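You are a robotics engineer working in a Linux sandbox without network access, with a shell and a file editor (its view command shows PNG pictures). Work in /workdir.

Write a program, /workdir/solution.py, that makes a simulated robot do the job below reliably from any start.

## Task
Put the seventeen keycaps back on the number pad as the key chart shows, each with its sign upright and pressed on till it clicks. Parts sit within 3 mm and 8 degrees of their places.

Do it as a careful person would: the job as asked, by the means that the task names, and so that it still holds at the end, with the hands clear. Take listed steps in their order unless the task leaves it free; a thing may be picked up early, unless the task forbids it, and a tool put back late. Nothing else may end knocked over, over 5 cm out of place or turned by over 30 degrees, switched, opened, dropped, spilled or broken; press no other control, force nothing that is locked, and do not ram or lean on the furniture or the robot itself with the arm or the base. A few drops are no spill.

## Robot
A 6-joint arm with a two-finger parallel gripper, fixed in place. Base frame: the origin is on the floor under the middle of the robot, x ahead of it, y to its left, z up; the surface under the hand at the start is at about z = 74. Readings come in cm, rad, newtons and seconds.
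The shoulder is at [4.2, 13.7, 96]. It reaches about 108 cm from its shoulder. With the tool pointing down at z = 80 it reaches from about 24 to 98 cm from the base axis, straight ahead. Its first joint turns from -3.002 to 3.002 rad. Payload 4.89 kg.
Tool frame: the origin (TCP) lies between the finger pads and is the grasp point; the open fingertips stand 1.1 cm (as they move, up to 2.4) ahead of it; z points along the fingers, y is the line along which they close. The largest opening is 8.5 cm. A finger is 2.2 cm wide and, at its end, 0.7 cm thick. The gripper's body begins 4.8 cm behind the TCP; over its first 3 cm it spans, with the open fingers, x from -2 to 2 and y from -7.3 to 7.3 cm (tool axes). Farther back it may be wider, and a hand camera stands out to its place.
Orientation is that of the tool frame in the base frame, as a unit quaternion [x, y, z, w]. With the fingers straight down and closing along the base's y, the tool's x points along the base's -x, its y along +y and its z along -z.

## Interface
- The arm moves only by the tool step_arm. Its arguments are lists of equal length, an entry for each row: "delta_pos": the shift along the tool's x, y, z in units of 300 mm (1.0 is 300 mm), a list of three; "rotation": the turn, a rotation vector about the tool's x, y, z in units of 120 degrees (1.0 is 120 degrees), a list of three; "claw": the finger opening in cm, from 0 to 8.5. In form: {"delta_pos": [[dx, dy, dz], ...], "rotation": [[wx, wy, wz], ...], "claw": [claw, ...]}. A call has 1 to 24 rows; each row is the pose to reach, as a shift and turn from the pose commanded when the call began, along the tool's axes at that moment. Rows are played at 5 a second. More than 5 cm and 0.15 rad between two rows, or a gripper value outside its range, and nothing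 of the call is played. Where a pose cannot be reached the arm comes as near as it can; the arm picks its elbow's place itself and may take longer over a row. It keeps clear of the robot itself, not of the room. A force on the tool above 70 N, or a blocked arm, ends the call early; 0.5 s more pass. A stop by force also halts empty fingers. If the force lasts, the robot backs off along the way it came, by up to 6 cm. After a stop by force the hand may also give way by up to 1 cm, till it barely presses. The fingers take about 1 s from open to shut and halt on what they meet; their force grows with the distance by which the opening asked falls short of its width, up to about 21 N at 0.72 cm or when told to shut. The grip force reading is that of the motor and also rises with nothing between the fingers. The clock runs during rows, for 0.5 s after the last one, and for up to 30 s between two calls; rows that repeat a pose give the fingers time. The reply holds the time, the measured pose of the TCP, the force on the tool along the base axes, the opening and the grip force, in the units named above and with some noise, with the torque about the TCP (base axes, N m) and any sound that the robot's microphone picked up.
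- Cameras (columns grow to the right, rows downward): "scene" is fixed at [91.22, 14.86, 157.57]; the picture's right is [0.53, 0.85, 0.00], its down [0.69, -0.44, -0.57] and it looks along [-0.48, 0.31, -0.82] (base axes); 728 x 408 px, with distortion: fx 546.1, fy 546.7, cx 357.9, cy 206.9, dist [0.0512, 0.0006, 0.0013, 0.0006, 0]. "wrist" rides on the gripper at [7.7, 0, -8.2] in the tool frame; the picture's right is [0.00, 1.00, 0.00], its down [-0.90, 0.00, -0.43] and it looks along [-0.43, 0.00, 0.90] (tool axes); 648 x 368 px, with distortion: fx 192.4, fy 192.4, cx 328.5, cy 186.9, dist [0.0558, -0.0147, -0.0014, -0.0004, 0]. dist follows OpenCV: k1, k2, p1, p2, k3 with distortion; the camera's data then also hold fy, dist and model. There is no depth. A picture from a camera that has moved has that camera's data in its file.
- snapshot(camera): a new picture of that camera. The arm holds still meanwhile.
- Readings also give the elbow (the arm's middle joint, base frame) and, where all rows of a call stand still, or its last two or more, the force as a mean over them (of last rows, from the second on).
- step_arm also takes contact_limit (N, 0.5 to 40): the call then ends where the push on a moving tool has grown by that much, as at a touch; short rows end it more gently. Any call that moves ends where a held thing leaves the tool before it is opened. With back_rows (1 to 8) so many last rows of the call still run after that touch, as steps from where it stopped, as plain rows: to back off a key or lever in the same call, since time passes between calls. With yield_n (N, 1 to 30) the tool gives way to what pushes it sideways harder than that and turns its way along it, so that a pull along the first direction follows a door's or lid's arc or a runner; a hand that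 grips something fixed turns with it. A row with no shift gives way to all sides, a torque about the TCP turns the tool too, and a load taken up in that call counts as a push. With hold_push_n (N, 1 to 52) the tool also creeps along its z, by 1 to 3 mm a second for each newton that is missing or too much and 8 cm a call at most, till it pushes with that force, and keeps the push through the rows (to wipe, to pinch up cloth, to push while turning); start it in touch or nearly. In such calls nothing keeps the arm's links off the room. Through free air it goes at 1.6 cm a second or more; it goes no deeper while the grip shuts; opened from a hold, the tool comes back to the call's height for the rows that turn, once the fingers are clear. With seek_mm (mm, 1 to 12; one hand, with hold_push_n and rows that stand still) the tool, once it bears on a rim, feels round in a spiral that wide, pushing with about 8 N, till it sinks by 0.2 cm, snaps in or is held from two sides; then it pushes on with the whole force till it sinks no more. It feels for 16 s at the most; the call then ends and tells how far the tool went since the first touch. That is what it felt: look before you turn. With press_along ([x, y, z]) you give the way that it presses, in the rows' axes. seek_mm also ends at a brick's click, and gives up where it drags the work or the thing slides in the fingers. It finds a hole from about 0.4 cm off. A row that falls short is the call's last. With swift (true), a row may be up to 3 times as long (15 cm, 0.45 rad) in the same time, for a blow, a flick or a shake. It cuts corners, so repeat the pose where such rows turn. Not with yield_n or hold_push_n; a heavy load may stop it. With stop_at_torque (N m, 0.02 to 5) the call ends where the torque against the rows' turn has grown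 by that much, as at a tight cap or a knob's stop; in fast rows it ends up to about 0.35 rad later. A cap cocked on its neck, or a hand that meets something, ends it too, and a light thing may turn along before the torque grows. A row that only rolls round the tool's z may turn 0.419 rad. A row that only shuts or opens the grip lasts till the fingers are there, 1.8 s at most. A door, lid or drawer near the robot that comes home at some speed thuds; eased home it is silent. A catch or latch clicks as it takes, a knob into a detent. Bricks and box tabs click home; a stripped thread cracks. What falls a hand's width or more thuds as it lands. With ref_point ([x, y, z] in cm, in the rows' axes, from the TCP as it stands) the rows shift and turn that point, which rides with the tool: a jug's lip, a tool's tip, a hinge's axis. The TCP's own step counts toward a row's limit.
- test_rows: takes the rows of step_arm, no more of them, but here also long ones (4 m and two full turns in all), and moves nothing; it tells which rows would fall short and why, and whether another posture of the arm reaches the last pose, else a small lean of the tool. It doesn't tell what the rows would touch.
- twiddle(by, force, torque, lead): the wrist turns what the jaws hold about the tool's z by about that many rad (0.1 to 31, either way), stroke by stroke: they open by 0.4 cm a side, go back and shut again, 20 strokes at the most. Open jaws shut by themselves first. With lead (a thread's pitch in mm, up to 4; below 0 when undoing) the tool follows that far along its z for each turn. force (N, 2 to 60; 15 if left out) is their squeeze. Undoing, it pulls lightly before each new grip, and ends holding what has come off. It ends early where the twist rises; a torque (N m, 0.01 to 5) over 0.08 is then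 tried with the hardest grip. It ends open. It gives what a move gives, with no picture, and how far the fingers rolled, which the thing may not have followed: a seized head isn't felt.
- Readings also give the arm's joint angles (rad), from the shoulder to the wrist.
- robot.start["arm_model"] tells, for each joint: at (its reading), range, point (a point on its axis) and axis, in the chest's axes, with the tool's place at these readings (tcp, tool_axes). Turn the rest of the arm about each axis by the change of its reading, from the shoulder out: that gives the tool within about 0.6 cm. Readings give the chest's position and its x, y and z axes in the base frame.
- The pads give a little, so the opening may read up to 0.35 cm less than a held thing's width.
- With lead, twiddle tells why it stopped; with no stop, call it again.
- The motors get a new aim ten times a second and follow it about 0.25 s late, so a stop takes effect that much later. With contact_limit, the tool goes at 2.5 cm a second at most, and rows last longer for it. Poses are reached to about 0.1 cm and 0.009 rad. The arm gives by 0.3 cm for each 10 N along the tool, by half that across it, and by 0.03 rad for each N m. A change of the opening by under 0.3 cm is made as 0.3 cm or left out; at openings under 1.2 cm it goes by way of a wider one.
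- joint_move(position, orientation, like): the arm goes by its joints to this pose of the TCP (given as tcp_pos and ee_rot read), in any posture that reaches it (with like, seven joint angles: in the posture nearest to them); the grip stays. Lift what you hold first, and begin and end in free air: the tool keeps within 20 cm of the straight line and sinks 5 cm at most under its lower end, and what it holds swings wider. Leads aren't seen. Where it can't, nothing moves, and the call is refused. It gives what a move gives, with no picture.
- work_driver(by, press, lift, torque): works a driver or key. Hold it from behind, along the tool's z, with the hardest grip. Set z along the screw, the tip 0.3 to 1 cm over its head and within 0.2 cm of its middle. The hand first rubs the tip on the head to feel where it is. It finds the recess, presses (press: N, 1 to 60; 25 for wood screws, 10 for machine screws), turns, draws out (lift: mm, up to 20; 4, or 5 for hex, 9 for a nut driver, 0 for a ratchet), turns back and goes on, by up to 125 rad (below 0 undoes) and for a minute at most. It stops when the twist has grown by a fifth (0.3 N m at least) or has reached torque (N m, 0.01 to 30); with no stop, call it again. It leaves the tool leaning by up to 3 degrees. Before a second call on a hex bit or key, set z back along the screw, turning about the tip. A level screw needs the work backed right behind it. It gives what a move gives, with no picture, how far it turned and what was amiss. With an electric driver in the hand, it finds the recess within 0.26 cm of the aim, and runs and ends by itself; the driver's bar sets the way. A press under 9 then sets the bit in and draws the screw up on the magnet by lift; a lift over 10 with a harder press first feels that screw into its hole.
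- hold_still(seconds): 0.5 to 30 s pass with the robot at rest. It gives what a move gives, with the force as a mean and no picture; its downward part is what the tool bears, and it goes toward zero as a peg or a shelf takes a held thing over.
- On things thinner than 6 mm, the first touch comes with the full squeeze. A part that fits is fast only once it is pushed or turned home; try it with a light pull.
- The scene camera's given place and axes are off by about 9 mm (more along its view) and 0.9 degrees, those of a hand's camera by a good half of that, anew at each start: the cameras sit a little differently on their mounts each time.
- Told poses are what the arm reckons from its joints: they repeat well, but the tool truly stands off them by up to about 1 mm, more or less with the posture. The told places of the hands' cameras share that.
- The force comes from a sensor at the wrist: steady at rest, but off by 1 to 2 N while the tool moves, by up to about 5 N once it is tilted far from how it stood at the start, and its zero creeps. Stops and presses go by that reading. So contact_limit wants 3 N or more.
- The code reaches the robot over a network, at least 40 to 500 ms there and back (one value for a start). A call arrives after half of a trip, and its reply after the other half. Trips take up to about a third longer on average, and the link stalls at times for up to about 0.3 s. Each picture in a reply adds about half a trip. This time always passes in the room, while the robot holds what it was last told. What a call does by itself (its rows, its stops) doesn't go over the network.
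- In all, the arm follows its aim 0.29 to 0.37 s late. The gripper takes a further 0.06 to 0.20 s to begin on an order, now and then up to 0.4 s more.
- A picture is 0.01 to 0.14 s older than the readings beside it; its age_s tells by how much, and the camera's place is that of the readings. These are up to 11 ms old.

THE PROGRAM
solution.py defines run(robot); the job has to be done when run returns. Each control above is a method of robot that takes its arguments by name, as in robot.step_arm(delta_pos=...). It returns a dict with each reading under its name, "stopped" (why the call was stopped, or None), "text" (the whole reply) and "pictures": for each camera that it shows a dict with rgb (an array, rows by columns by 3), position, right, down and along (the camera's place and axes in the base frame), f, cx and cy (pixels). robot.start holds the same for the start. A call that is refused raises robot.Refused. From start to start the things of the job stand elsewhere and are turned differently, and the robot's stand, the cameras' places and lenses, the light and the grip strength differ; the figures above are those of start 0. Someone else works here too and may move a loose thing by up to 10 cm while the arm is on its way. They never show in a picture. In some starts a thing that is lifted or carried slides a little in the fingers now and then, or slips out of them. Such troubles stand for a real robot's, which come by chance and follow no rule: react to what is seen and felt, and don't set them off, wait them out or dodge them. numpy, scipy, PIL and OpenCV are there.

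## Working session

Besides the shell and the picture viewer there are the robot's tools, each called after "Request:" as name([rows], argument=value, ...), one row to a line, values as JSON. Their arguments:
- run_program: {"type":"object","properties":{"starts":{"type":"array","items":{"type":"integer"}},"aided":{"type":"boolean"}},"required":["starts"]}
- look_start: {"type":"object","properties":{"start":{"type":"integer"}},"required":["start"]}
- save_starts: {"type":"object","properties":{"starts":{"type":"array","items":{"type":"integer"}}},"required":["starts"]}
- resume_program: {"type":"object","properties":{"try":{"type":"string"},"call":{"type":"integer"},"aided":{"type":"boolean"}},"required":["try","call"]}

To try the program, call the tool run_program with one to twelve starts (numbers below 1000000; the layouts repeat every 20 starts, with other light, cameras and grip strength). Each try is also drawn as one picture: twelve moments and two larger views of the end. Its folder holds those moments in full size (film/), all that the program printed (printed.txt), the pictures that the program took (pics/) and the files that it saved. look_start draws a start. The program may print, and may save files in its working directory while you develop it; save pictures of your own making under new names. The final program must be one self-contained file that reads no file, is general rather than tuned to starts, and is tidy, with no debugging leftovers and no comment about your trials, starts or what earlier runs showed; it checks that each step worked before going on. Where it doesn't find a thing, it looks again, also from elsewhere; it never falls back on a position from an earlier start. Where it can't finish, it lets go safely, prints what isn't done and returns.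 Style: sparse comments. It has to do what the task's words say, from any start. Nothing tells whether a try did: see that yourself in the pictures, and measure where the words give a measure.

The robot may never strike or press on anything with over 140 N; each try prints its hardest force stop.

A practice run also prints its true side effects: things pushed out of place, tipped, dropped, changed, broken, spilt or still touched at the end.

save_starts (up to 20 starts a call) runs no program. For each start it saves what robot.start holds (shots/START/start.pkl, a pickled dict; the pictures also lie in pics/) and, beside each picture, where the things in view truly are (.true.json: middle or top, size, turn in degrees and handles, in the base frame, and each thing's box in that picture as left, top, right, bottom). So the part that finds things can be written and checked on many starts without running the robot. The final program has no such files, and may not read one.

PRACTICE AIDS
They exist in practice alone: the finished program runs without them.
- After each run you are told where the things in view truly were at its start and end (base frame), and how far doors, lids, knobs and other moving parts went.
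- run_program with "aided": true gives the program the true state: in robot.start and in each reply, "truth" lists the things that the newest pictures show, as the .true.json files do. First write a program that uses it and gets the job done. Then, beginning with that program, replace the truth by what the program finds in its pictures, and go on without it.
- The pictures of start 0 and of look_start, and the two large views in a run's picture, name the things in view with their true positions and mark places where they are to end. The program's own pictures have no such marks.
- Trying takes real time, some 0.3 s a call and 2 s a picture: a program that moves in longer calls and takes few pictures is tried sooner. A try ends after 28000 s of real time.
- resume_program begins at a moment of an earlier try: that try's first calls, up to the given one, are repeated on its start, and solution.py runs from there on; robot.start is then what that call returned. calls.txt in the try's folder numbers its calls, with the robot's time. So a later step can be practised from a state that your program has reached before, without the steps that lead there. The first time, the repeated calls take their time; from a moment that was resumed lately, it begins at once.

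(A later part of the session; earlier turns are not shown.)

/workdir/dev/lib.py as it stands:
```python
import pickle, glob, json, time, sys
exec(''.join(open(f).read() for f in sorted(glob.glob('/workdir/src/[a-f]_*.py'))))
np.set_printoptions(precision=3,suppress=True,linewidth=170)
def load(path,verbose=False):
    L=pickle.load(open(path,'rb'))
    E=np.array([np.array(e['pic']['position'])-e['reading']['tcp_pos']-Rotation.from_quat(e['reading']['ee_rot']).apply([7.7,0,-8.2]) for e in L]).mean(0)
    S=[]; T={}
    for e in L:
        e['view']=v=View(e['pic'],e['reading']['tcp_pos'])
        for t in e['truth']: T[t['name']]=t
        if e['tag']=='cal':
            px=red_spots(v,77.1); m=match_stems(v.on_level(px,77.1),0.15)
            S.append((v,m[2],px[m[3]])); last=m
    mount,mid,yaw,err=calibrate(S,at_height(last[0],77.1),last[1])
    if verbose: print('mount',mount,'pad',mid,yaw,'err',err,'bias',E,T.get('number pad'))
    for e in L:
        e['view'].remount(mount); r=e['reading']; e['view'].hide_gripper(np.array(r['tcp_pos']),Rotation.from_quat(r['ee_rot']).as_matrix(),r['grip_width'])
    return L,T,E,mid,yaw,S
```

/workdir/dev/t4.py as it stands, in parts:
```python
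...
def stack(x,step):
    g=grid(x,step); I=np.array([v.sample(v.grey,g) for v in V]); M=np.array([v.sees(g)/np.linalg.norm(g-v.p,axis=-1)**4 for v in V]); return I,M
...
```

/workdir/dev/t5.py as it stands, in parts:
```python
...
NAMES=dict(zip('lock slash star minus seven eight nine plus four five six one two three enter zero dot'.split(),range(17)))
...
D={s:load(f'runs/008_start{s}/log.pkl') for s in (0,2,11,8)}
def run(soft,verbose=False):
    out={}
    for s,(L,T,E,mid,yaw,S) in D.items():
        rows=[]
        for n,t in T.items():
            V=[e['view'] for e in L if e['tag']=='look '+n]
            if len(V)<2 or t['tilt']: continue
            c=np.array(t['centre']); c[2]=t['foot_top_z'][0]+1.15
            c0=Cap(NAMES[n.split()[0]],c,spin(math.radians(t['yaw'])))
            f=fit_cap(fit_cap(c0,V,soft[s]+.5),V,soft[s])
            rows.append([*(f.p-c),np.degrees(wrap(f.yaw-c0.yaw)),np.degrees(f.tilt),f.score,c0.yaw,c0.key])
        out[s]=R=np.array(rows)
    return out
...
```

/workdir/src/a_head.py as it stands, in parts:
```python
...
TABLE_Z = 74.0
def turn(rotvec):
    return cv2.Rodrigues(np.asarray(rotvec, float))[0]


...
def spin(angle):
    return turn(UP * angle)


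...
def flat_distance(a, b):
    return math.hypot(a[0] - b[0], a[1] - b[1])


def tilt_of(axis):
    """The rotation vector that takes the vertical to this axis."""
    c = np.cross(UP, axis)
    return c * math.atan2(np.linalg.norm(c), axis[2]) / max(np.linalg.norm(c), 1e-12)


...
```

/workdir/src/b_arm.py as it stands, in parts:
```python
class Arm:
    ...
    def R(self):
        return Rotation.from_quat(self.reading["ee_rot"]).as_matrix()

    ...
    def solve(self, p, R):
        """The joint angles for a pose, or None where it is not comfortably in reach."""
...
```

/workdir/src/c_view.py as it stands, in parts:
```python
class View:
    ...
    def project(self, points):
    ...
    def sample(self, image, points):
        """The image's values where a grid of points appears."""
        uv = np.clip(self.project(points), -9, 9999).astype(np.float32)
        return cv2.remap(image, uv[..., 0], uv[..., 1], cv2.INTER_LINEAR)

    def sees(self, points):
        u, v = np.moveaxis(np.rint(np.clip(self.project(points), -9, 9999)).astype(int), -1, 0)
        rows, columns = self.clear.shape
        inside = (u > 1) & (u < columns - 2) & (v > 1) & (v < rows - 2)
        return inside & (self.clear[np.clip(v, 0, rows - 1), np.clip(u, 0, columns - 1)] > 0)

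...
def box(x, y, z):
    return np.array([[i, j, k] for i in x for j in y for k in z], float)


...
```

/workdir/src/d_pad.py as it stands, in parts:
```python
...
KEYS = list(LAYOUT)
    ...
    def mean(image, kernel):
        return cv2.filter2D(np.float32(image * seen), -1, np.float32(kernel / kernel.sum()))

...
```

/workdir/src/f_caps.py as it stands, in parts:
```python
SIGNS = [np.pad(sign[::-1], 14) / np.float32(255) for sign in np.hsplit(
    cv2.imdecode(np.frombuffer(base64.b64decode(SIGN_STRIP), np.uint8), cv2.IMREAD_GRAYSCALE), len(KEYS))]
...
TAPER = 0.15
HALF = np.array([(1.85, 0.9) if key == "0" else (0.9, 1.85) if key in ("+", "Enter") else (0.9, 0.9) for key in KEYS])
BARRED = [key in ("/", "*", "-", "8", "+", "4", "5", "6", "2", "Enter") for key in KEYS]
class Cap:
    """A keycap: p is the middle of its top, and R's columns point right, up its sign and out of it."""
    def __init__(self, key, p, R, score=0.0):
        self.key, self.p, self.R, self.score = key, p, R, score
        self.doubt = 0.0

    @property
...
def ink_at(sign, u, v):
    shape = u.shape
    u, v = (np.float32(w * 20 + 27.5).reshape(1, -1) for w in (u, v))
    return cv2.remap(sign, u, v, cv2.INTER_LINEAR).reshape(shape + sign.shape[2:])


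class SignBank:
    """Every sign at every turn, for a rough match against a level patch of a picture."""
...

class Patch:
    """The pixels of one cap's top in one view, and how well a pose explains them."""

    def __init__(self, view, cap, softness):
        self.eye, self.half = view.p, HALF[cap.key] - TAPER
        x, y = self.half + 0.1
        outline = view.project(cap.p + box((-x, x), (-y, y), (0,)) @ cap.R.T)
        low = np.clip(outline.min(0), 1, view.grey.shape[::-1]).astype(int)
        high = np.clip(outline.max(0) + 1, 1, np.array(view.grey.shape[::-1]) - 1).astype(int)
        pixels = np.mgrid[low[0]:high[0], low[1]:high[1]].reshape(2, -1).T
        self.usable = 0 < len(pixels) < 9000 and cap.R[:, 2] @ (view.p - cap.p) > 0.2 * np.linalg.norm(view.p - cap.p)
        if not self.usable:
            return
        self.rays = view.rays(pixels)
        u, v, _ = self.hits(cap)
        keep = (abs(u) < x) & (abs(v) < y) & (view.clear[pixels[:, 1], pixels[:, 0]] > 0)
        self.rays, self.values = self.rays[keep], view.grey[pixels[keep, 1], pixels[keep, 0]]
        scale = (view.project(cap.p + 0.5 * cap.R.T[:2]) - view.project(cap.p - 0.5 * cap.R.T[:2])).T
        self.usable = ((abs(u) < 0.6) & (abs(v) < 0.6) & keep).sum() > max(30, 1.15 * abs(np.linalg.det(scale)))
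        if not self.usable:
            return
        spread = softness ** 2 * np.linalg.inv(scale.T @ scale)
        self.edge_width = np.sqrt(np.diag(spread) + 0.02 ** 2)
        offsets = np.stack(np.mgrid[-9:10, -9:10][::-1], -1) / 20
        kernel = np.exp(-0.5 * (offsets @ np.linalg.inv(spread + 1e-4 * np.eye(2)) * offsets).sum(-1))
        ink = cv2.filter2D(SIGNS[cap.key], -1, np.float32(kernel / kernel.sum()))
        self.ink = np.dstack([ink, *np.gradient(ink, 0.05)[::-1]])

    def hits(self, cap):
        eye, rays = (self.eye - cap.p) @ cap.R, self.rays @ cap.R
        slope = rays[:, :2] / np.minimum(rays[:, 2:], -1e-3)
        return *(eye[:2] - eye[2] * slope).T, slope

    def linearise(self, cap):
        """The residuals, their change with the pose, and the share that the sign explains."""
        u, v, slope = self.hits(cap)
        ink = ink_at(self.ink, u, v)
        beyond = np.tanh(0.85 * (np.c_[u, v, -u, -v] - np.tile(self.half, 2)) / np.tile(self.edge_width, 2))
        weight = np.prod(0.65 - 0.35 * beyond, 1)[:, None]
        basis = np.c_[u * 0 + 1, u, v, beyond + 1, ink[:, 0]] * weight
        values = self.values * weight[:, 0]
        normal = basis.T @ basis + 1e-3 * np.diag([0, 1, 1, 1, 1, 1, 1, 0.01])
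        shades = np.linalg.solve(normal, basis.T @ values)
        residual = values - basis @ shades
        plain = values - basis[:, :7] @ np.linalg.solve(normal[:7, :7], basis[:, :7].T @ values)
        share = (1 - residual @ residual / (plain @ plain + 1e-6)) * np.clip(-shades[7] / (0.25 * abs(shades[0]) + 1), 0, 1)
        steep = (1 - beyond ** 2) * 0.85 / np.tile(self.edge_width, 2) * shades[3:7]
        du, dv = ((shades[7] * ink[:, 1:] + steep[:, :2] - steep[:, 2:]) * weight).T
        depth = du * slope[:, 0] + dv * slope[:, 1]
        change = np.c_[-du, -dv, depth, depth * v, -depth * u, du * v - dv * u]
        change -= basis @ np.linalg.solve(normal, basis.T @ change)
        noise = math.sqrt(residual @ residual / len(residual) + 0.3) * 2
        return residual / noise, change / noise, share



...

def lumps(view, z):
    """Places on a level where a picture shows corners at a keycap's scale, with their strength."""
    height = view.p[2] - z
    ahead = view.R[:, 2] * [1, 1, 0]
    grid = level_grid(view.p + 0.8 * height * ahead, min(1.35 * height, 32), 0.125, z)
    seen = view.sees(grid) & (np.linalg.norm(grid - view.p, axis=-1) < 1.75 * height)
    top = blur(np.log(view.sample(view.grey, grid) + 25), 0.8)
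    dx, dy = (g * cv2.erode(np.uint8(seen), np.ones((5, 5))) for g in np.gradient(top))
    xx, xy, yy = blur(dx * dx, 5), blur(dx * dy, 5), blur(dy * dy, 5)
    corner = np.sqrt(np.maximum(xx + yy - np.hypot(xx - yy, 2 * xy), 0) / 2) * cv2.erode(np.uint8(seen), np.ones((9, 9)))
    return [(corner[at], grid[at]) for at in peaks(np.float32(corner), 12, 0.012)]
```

```bash
cd /workdir; python3 - <<'E'
s=open('src/f_caps.py').read()
old=s[s.index('class Patch'):]
new='''class Patch:
    """The pixels of one cap's top in one view, and how well a pose explains them."""

    def __init__(self, view, cap, softness):
        self.view, self.half, self.usable = view, HALF[cap.key] - TAPER, False
        x, y = self.half + 0.1
        outline = view.project(cap.p + box((-x, x), (-y, y), (0,)) @ cap.R.T)
        low = np.clip(outline.min(0), 1, view.grey.shape[::-1]).astype(int)
        high = np.clip(outline.max(0) + 1, 1, np.array(view.grey.shape[::-1]) - 1).astype(int)
        pixels = np.mgrid[low[0]:max(low[0], high[0]), low[1]:max(low[1], high[1])].reshape(2, -1).T
        if not 30 < len(pixels) < 9000 or cap.R[:, 2] @ (view.p - cap.p) < 0.25 * np.linalg.norm(view.p - cap.p):
            return
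        self.rays = view.rays(pixels)
        u, v, _ = self.hits(cap)
        keep = (abs(u) < x) & (abs(v) < y) & (view.clear[pixels[:, 1], pixels[:, 0]] > 0)
        self.rays, self.values = self.rays[keep], view.grey[pixels[keep, 1], pixels[keep, 0]]
        scale = (view.project(cap.p + 0.5 * cap.R.T[:2]) - view.project(cap.p - 0.5 * cap.R.T[:2])).T
        self.area = abs(np.linalg.det(scale))
        self.usable = ((abs(u) < 0.6) & (abs(v) < 0.6) & keep).sum() > max(30, 1.15 * self.area)
        if not self.usable:
            return
        spread = softness ** 2 * np.linalg.inv(scale.T @ scale)
        self.edge_width = np.tile(np.sqrt(np.diag(spread) + 0.02 ** 2), 2) / 0.85
        offsets = np.stack(np.mgrid[-9:10, -9:10][::-1], -1) / 20
        kernel = np.exp(-0.5 * (offsets @ np.linalg.inv(spread + 1e-4 * np.eye(2)) * offsets).sum(-1))
        ink = cv2.filter2D(SIGNS[cap.key], -1, np.float32(kernel / kernel.sum()))
        self.ink = np.dstack([ink, *np.gradient(ink, 0.05)[::-1]])

    def hits(self, cap):
        eye, rays = (self.view.p - cap.p) @ cap.R, self.rays @ cap.R
        slope = rays[:, :2] / np.minimum(rays[:, 2:], -1e-3)
        return *(eye[:2] - eye[2] * slope).T, slope

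    def terms(self, u, v):
        """What the shades of a top are made of: a slope, a step at each edge and the sign."""
        ink = ink_at(self.ink, u, v)
        beyond = np.tanh((np.c_[u, v, -u, -v] - np.tile(self.half, 2)) / self.edge_width)
        return np.c_[u * 0 + 1, u, v, beyond + 1, ink[:, 0]], beyond, ink[:, 1:]

    @staticmethod
    def regress(basis, values):
        normal = basis.T @ basis + 1e-3 * np.diag([1e-6, 1, 1, 1, 1, 1, 1, 0.01][:basis.shape[1]])
        shades = np.linalg.solve(normal, basis.T @ values)
        return shades, values - basis @ shades

    def linearise(self, cap):
        """The residuals and their change with the pose."""
        u, v, slope = self.hits(cap)
        basis, beyond, ink_slope = self.terms(u, v)
        weight = np.prod(0.65 - 0.35 * beyond, 1)[:, None]
        shades, residual = self.regress(basis * weight, self.values * weight[:, 0])
        steep = (1 - beyond ** 2) / self.edge_width * shades[3:7]
        du, dv = ((shades[7] * ink_slope + steep[:, :2] - steep[:, 2:]) * weight).T
        depth = du * slope[:, 0] + dv * slope[:, 1]
        change = self.regress(basis * weight, np.c_[-du, -dv, depth, depth * v, -depth * u, du * v - dv * u])[1]
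        noise = math.sqrt(residual @ residual / len(residual) + 0.3) * 2
        return residual / noise, change / noise

    def likeness(self, cap):
        """The share of the top's pattern that the sign explains, less what speaks against it."""
        u, v, _ = self.hits(cap)
        weight = np.clip((0.72 - np.maximum(abs(u), abs(v))) / 0.12, 0, 1)
        basis, values = self.terms(u, v)[0] * weight[:, None], self.values * weight
        (shades, residual), plain = self.regress(basis, values), self.regress(basis[:, :7], values)[1]
        share = 1 - residual @ residual / (plain @ plain + 1e-6)
        return share * np.clip(-shades[7] / (0.25 * abs(shades[0]) + 1), 0, 1) - self.oddness(cap)

    def oddness(self, cap):
        """How far the colours and the size are from those of this key."""
        def colours(u, v):
            return np.log(self.view.sample(self.view.rgb, cap.p + box(u, v, (0,))[None] @ cap.R.T)[0] + 8)

        def ramp(value, low, high):
            return float(np.clip((value - low) / (high - low), 0, 1))

        top = np.median(colours((-0.55, -0.45, 0.45, 0.55), (-0.25, -0.15, 0.35, 0.5)), 0)
        green, blue = top[1:] - top[0]
        if KEYS[cap.key] == "Enter":
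            odd = ramp(green, -0.36, -0.24) + ramp(blue, -0.6, -0.4)
        else:
            odd = ramp(green, -0.25, -0.35) + ramp(green, 0.1, 0.22) + ramp(blue, -0.45, -0.7) + ramp(blue, 0.2, 0.35)
        bar = colours((-0.2, -0.1, 0, 0.1, 0.2), (-0.52, -0.47, -0.42)).mean(0) - top
        odd += 0.08 * (ramp(bar[2] - bar[0], 0.06, 0.0) if BARRED[cap.key] else ramp(bar[2] - bar[0], 0.03, 0.09))
        across = (-0.4, 0, 0.4)
        for half, ends in zip(self.half, ([colours((x,), across) for x in (-1.3, 1.3)], [colours(across, (y,)) for y in (-1.3, 1.3)])):
            step = max(np.abs(np.median(end, 0) - top).max() for end in ends)
            odd += 0.3 * ramp(step, 0.15, 0.4) if half > 1 else 0.1 * ramp(step, 0.12, 0.06) * (cap.p[2] < TABLE_Z + 3)
        return odd


def fit_cap(start, views, softness, z_slack=0.4, tilt_slack=0.3):
    """Refines a cap's pose on the views; the slacks tell how far its height and tilt may be off."""
    cap = Cap(start.key, start.p.copy(), start.R.copy())
    for extra in (0.7, 0.0):
        patches = [patch for patch in (Patch(view, cap, softness + extra) for view in views) if patch.usable]
        if not patches:
            return Cap(start.key, start.p, start.R)
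        for _ in range(5):
            residuals, changes = zip(*(patch.linearise(cap) for patch in patches))
            prior = np.zeros((3, 6))
            prior[0, :3] = cap.R[2] / z_slack
            prior[1, 3] = prior[2, 4] = 1 / tilt_slack
            wanted = np.r_[(start.p[2] - cap.p[2]) / z_slack, tilt_of(start.R[:, 2] @ cap.R)[:2] / tilt_slack]
            J = np.vstack(changes + (prior,))
            step = np.linalg.solve(J.T @ J + np.diag([4.0, 4, 4, 2, 2, 2]), J.T @ np.concatenate(residuals + (wanted,)))
            step /= max(1.0, np.abs(step).max() / 0.15)
            cap.p, cap.R = cap.p + cap.R @ step[:3], cap.R @ turn(step[3:])
            if np.abs(step).max() < 0.01:
                break
    cap.score = float(np.average([patch.likeness(cap) for patch in patches], weights=[patch.area for patch in patches]))
    cap.sights = len(patches)
    return cap


def read_cap(p, views, softness, reach, z_slack=0.4):
    """The readings of a cap near p, one for each likely key, the best first."""
    seeing = [view for view in views if view.sees(p)]
    if not seeing:
        return []
    guesses = BANK.guesses(min(seeing, key=lambda view: np.linalg.norm(view.p - p)), p, reach)
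    fits = [fit_cap(guess, views, softness, z_slack) for guess in guesses[:8] if guess.score > 0.45]
    if fits:
        best = max(fits, key=lambda cap: cap.score)
        if best.score > 0.5:
            keys = dict.fromkeys([best.key] + [guess.key for guess in guesses[:10]])
            fits += [fit_cap(Cap(key, best.p, best.R), views, softness, z_slack) for key in keys]
    by_key = {cap.key: cap for cap in sorted(fits, key=lambda cap: cap.score)}
    return sorted(by_key.values(), key=lambda cap: -cap.score)


'''+s[s.index('def lumps'):]
s=s.replace(old,new).replace("        self.doubt = 0.0\n","        self.sights = 0\n").replace("class Patch:","BANK = SignBank()\n\n\nclass Patch:")
open('src/f_caps.py','w').write(s)
E
cat > dev/t8.py <<'E'
exec(open('/workdir/dev/t5.py').read().split("if __name__")[0])
so={0:.55,2:.9,11:.55,8:.8}
for s,(L,T,E,mid,yaw,S) in D.items():
    out=[]; t0=time.time()
    for n,t in T.items():
        V=[e['view'] for e in L if e['tag']=='look '+n]
        if len(V)<2: continue
        c=np.array(t['centre']); c[2]+=.57; k=NAMES[n.split()[0]]
        F=read_cap(c,V,so[s],.6); f=F[0]
        out.append('%s%s %.2f/%.2f(%s)'%(KEYS[k],'' if f.key==k else 'X',f.score,F[1].score,KEYS[F[1].key])+(' t%d/%d'%(t['tilt'],np.degrees(f.tilt)) if t['tilt'] or f.tilt>.07 else ''))
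    print(s,'%.1fs'%(time.time()-t0),'; '.join(out))
E
python3 dev/t8.py
cat > dev/t7.py <<'E'
exec(open('/workdir/dev/t5.py').read().split("if __name__")[0])
so={0:.55,2:.9,11:.55,8:.8}
for s,(L,T,E,mid,yaw,S) in D.items():
    found={}; fp=[]; t0=time.time(); n=0
    for e in L:
        if e['tag']!='survey': continue
        v=e['view']
        for st,p in lumps(v,75.5):
            l=(p-mid)@spin(yaw)
            if l[1]>16 or (abs(l[0])<5.5 and abs(l[1]-.6)<7.5): continue
            n+=1
            F=read_cap(p,[v],so[s],1.9,0.05)
            if not F: continue
            t=min((t for t in T.values() if 'keycap' in t['name']),key=lambda t:flat_distance(t['centre'],F[0].p))
            if flat_distance(t['centre'],F[0].p)<1: found.setdefault(t['name'][:-7],[]).append('%.2f%s'%(F[0].score,'' if F[0].key==NAMES[t['name'][:-7]] else 'X'))
            else: fp.append((round(F[0].score,2),round(float(st),3),KEYS[F[0].key],l[:2].round().tolist()))
    print('start',s,n,'cands %.1fs'%(time.time()-t0))
    print('; '.join(k+' '+' '.join(x) for k,x in found.items())); print('missing',[k for k in NAMES if k not in found]); print('fp',len(fp),sorted(fp)[::-1][:4])
E
python3 dev/t7.py
```

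```text
0 8.0s Num Lock 0.92/0.28(-); / 0.92/0.63(7) t15/21; * 0.94/0.72(.) t0/5; - 0.94/0.54(1); 7 0.96/0.57(/); 8 0.93/0.84(6); 9 0.93/0.60(8); 5 0.93/0.78(6); 6 0.89/0.80(8); 1 0.92/0.56(3) t22/20; 2 0.93/0.57(8); 3 0.90/0.63(9) t20/21; + 0.95/0.57(*); Enter 0.77/-1.42(Num Lock)
2 8.8s Num Lock 0.95/0.45(/); / 0.94/0.68(1) t0/6; * 0.95/0.68(.) t16/15; - 0.95/0.47(*) t17/14; 7 0.97/0.67(/) t0/4; 8 0.95/0.87(6); 9 0.97/0.69(6); 4 0.97/0.69(8); 5 0.94/0.81(6); 6 0.97/0.88(8) t19/18; 2 0.96/0.63(8); 3 0.96/0.72(9) t19/18; + 0.94/0.77(*); Enter 0.90/0.47(Num Lock); 0 0.89/0.81(9) t0/4
11 9.0s Num Lock 0.87/0.22(*) t19/17; / 0.92/0.59(7) t0/4; * 0.91/0.67(.); - 0.95/0.57(*); 7 0.96/0.60(1); 8 0.94/0.84(6); 9 0.94/0.67(6); 4 0.95/0.58(6); 5 0.95/0.80(6); 6 0.93/0.82(8); 1 0.93/0.54(3); 2 0.90/0.55(8) t14/15; 3 0.94/0.67(9); + 0.85/0.55(*); Enter 0.86/-0.40(Num Lock); 0 0.87/0.71(9)
8 9.5s Num Lock 0.91/0.38(-); / 0.93/0.66(7) t0/5; * 0.89/0.76(.); - 0.95/0.50(*); 7 0.91/0.55(/) t24/19; 8 0.93/0.84(6); 9 0.93/0.70(3); 5 0.86/0.75(6); 6 0.95/0.87(8); 1 0.86/0.59(3); 2 0.94/0.60(7); 3 0.86/0.66(9); + 0.88/0.74(*); Enter 0.88/0.64(Num Lock); 0 0.83/0.74(9)
start 0 74 cands 26.0s
minus 0.97 0.96 0.98; nine 0.93 0.94; star 0.96 0.95; eight 0.97; plus 0.96 0.96 0.98 0.98; lock 0.94 0.90 0.89; enter 0.82 0.83; slash 0.94 0.92; three 0.93 0.94; two 0.84 0.90 0.89 0.87; five 0.92 0.92; seven 0.96 0.96; six 0.96; one 0.92 0.92 0.91; four 0.92
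missing ['zero', 'dot']
fp 40 [(0.95, 0.086, '.', [14.0, -1.0]), (0.93, 0.065, '.', [14.0, -0.0]), (0.78, 0.057, '7', [20.0, 14.0]), (0.77, 0.053, '1', [-25.0, 7.0])]
start 2 77 cands 27.1s
nine 0.98 0.98 0.98; zero 0.98 0.98 0.97 0.97 0.93X; eight 0.99 0.97 0.96; enter 0.94 0.94 0.00X; plus 0.97 0.97; star 0.75 0.96; two 0.03X -0.18X 0.95 0.93X; one 0.99; three 0.98 0.98 0.97 0.98; lock 0.96 0.97 0.96 0.94; seven 0.97 0.95; slash 0.95 0.90 0.93; six 0.98 0.99 0.96; five 0.98 0.41X; minus 0.98 0.97 0.97; four 0.97 0.93
missing ['dot']
fp 31 [(0.96, 0.072, '.', [17.0, -1.0]), (0.93, 0.056, '1', [17.0, -1.0]), (0.93, 0.046, '9', [-22.0, 11.0]), (0.88, 0.031, '3', [-25.0, 7.0])]
start 11 76 cands 32.6s
eight 0.95 0.95 0.95 0.88; minus 0.97 0.96 0.95 0.72X; enter 0.94 0.93 0.92 0.90 0.89; star 0.93 0.94 0.91; nine 0.95; zero 0.95 0.95 0.93; plus 0.96 0.96 0.92 0.93; three 0.95; lock 0.92 0.86 0.89; five 0.97 0.97 0.92 0.47X; slash 0.93 0.96 0.88; two 0.96 0.95 0.93; one 0.96; six 0.97 0.91 0.71X; four 0.95 0.89; seven 0.97 0.96
missing ['dot']
fp 30 [(0.96, 0.089, '.', [14.0, -1.0]), (0.95, 0.089, '.', [15.0, -1.0]), (0.93, 0.073, '.', [14.0, -0.0]), (0.93, 0.061, '*', [23.0, 3.0])]
start 8 83 cands 30.2s
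one 0.97 0.98 0.98; three 0.97 0.97 0.97; eight 0.98; enter 0.95 0.95 0.95 0.95; nine 0.97 0.98; zero 0.99 0.99 0.95 0.94 0.94; plus 0.98 0.98 0.95 0.95 0.91 0.91; six 0.97 0.94; four 0.97 0.92; lock 0.96 0.94; five 0.98 0.92 0.92; seven 0.97 0.96; two 0.96 0.93 0.92 0.92; slash 0.95 0.91; minus 0.98 0.96 0.95; star 0.97 0.98 0.97
missing ['dot']
fp 36 [(0.98, 0.073, '.', [3.0, -9.0]), (0.98, 0.047, '.', [3.0, -9.0]), (0.97, 0.062, '.', [3.0, -10.0]), (0.97, 0.055, '.', [4.0, -10.0])]
```

```bash
cd /workdir; cat > dev/t11.py <<'E'
exec(open('/workdir/dev/t5.py').read().split("if __name__")[0])
for s,(L,T,E,mid,yaw,S) in D.items():
  for so in (0.4,0.55,0.7,0.85,1.0,1.2):
    sc=[];mg=[];er=[]
    for n,t in T.items():
        V=[e['view'] for e in L if e['tag']=='look '+n]
        if len(V)<2 or t['tilt']: continue
        c=np.array(t['centre']); c[2]=t['foot_top_z'][0]+1.15; k=NAMES[n.split()[0]]
        f=fit_cap(Cap(k,c,spin(math.radians(t['yaw']))),V,so)
        sc.append(f.score); er.append([*(f.p-c),np.degrees(f.tilt)])
        if KEYS[k] in '5683': mg.append(f.score-max(fit_cap(Cap(KEYS.index(o),f.p,f.R),V,so).score for o in '56839' if o!=KEYS[k]))
    print(s,so,np.mean(sc).round(3),np.round(mg,3),np.mean(er,0),np.std(er,0))
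E
python3 dev/t11.py
```

```text
0 0.4 0.93 [0.106 0.15  0.095] [0.009 0.023 0.045 2.125] [0.015 0.021 0.048 1.086]
0 0.55 0.918 [0.095 0.145 0.091] [0.009 0.022 0.046 2.136] [0.015 0.022 0.048 1.148]
0 0.7 0.89 [0.081 0.139 0.085] [0.009 0.022 0.047 2.228] [0.015 0.023 0.047 1.267]
0 0.85 0.849 [0.067 0.129 0.074] [0.009 0.021 0.052 2.485] [0.015 0.023 0.046 1.435]
0 1.0 0.801 [0.05  0.122 0.055] [0.01  0.019 0.055 2.676] [0.014 0.026 0.049 1.652]
0 1.2 0.731 [0.028 0.099 0.038] [0.01  0.016 0.058 2.987] [0.014 0.031 0.052 2.326]
2 0.4 0.903 [0.092 0.115] [ 0.034 -0.043 -0.013  2.453] [0.023 0.023 0.036 1.423]
2 0.55 0.93 [0.088 0.116] [ 0.034 -0.043 -0.012  2.343] [0.023 0.023 0.035 1.521]
2 0.7 0.944 [0.084 0.119] [ 0.034 -0.043 -0.011  2.249] [0.023 0.023 0.035 1.682]
2 0.85 0.945 [0.078 0.122] [ 0.034 -0.044 -0.01   2.563] [0.023 0.022 0.035 1.813]
2 1.0 0.932 [0.07  0.125] [ 0.033 -0.044 -0.008  2.965] [0.023 0.022 0.034 1.974]
2 1.2 0.9 [0.056 0.124] [ 0.033 -0.044 -0.007  3.575] [0.024 0.021 0.034 2.566]
11 0.4 0.933 [0.105 0.146 0.118 0.282] [ 0.065 -0.006  0.071  1.676] [0.029 0.02  0.038 0.928]
11 0.55 0.92 [0.093 0.143 0.11  0.272] [ 0.065 -0.006  0.073  1.976] [0.029 0.02  0.037 1.172]
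11 0.7 0.891 [0.081 0.139 0.1   0.252] [ 0.064 -0.006  0.075  2.386] [0.029 0.019 0.038 1.824]
11 0.85 0.849 [0.064 0.134 0.086 0.232] [ 0.064 -0.006  0.077  2.882] [0.03  0.019 0.038 2.746]
11 1.0 0.799 [0.049 0.128 0.074 0.21 ] [ 0.062 -0.006  0.077  3.463] [0.03  0.018 0.04  3.893]
11 1.2 0.729 [0.028 0.091 0.054 0.175] [ 0.059 -0.004  0.078  5.197] [0.03  0.018 0.041 7.544]
8 0.4 0.881 [0.104 0.11  0.085 0.192] [ 0.004 -0.004  0.044  1.698] [0.019 0.025 0.024 1.197]
8 0.55 0.9 [0.1   0.11  0.083 0.195] [ 0.004 -0.004  0.047  1.721] [0.019 0.025 0.024 1.156]
8 0.7 0.905 [0.092 0.112 0.078 0.199] [ 0.003 -0.006  0.05   1.806] [0.018 0.025 0.024 1.149]
8 0.85 0.895 [0.082 0.116 0.072 0.2  ] [ 0.003 -0.008  0.053  1.972] [0.018 0.025 0.025 1.244]
8 1.0 0.872 [0.07  0.118 0.064 0.191] [ 0.003 -0.01   0.057  2.29 ] [0.017 0.025 0.027 1.544]
8 1.2 0.827 [0.054 0.119 0.054 0.175] [ 0.003 -0.012  0.059  2.964] [0.018 0.026 0.03  2.847]
```

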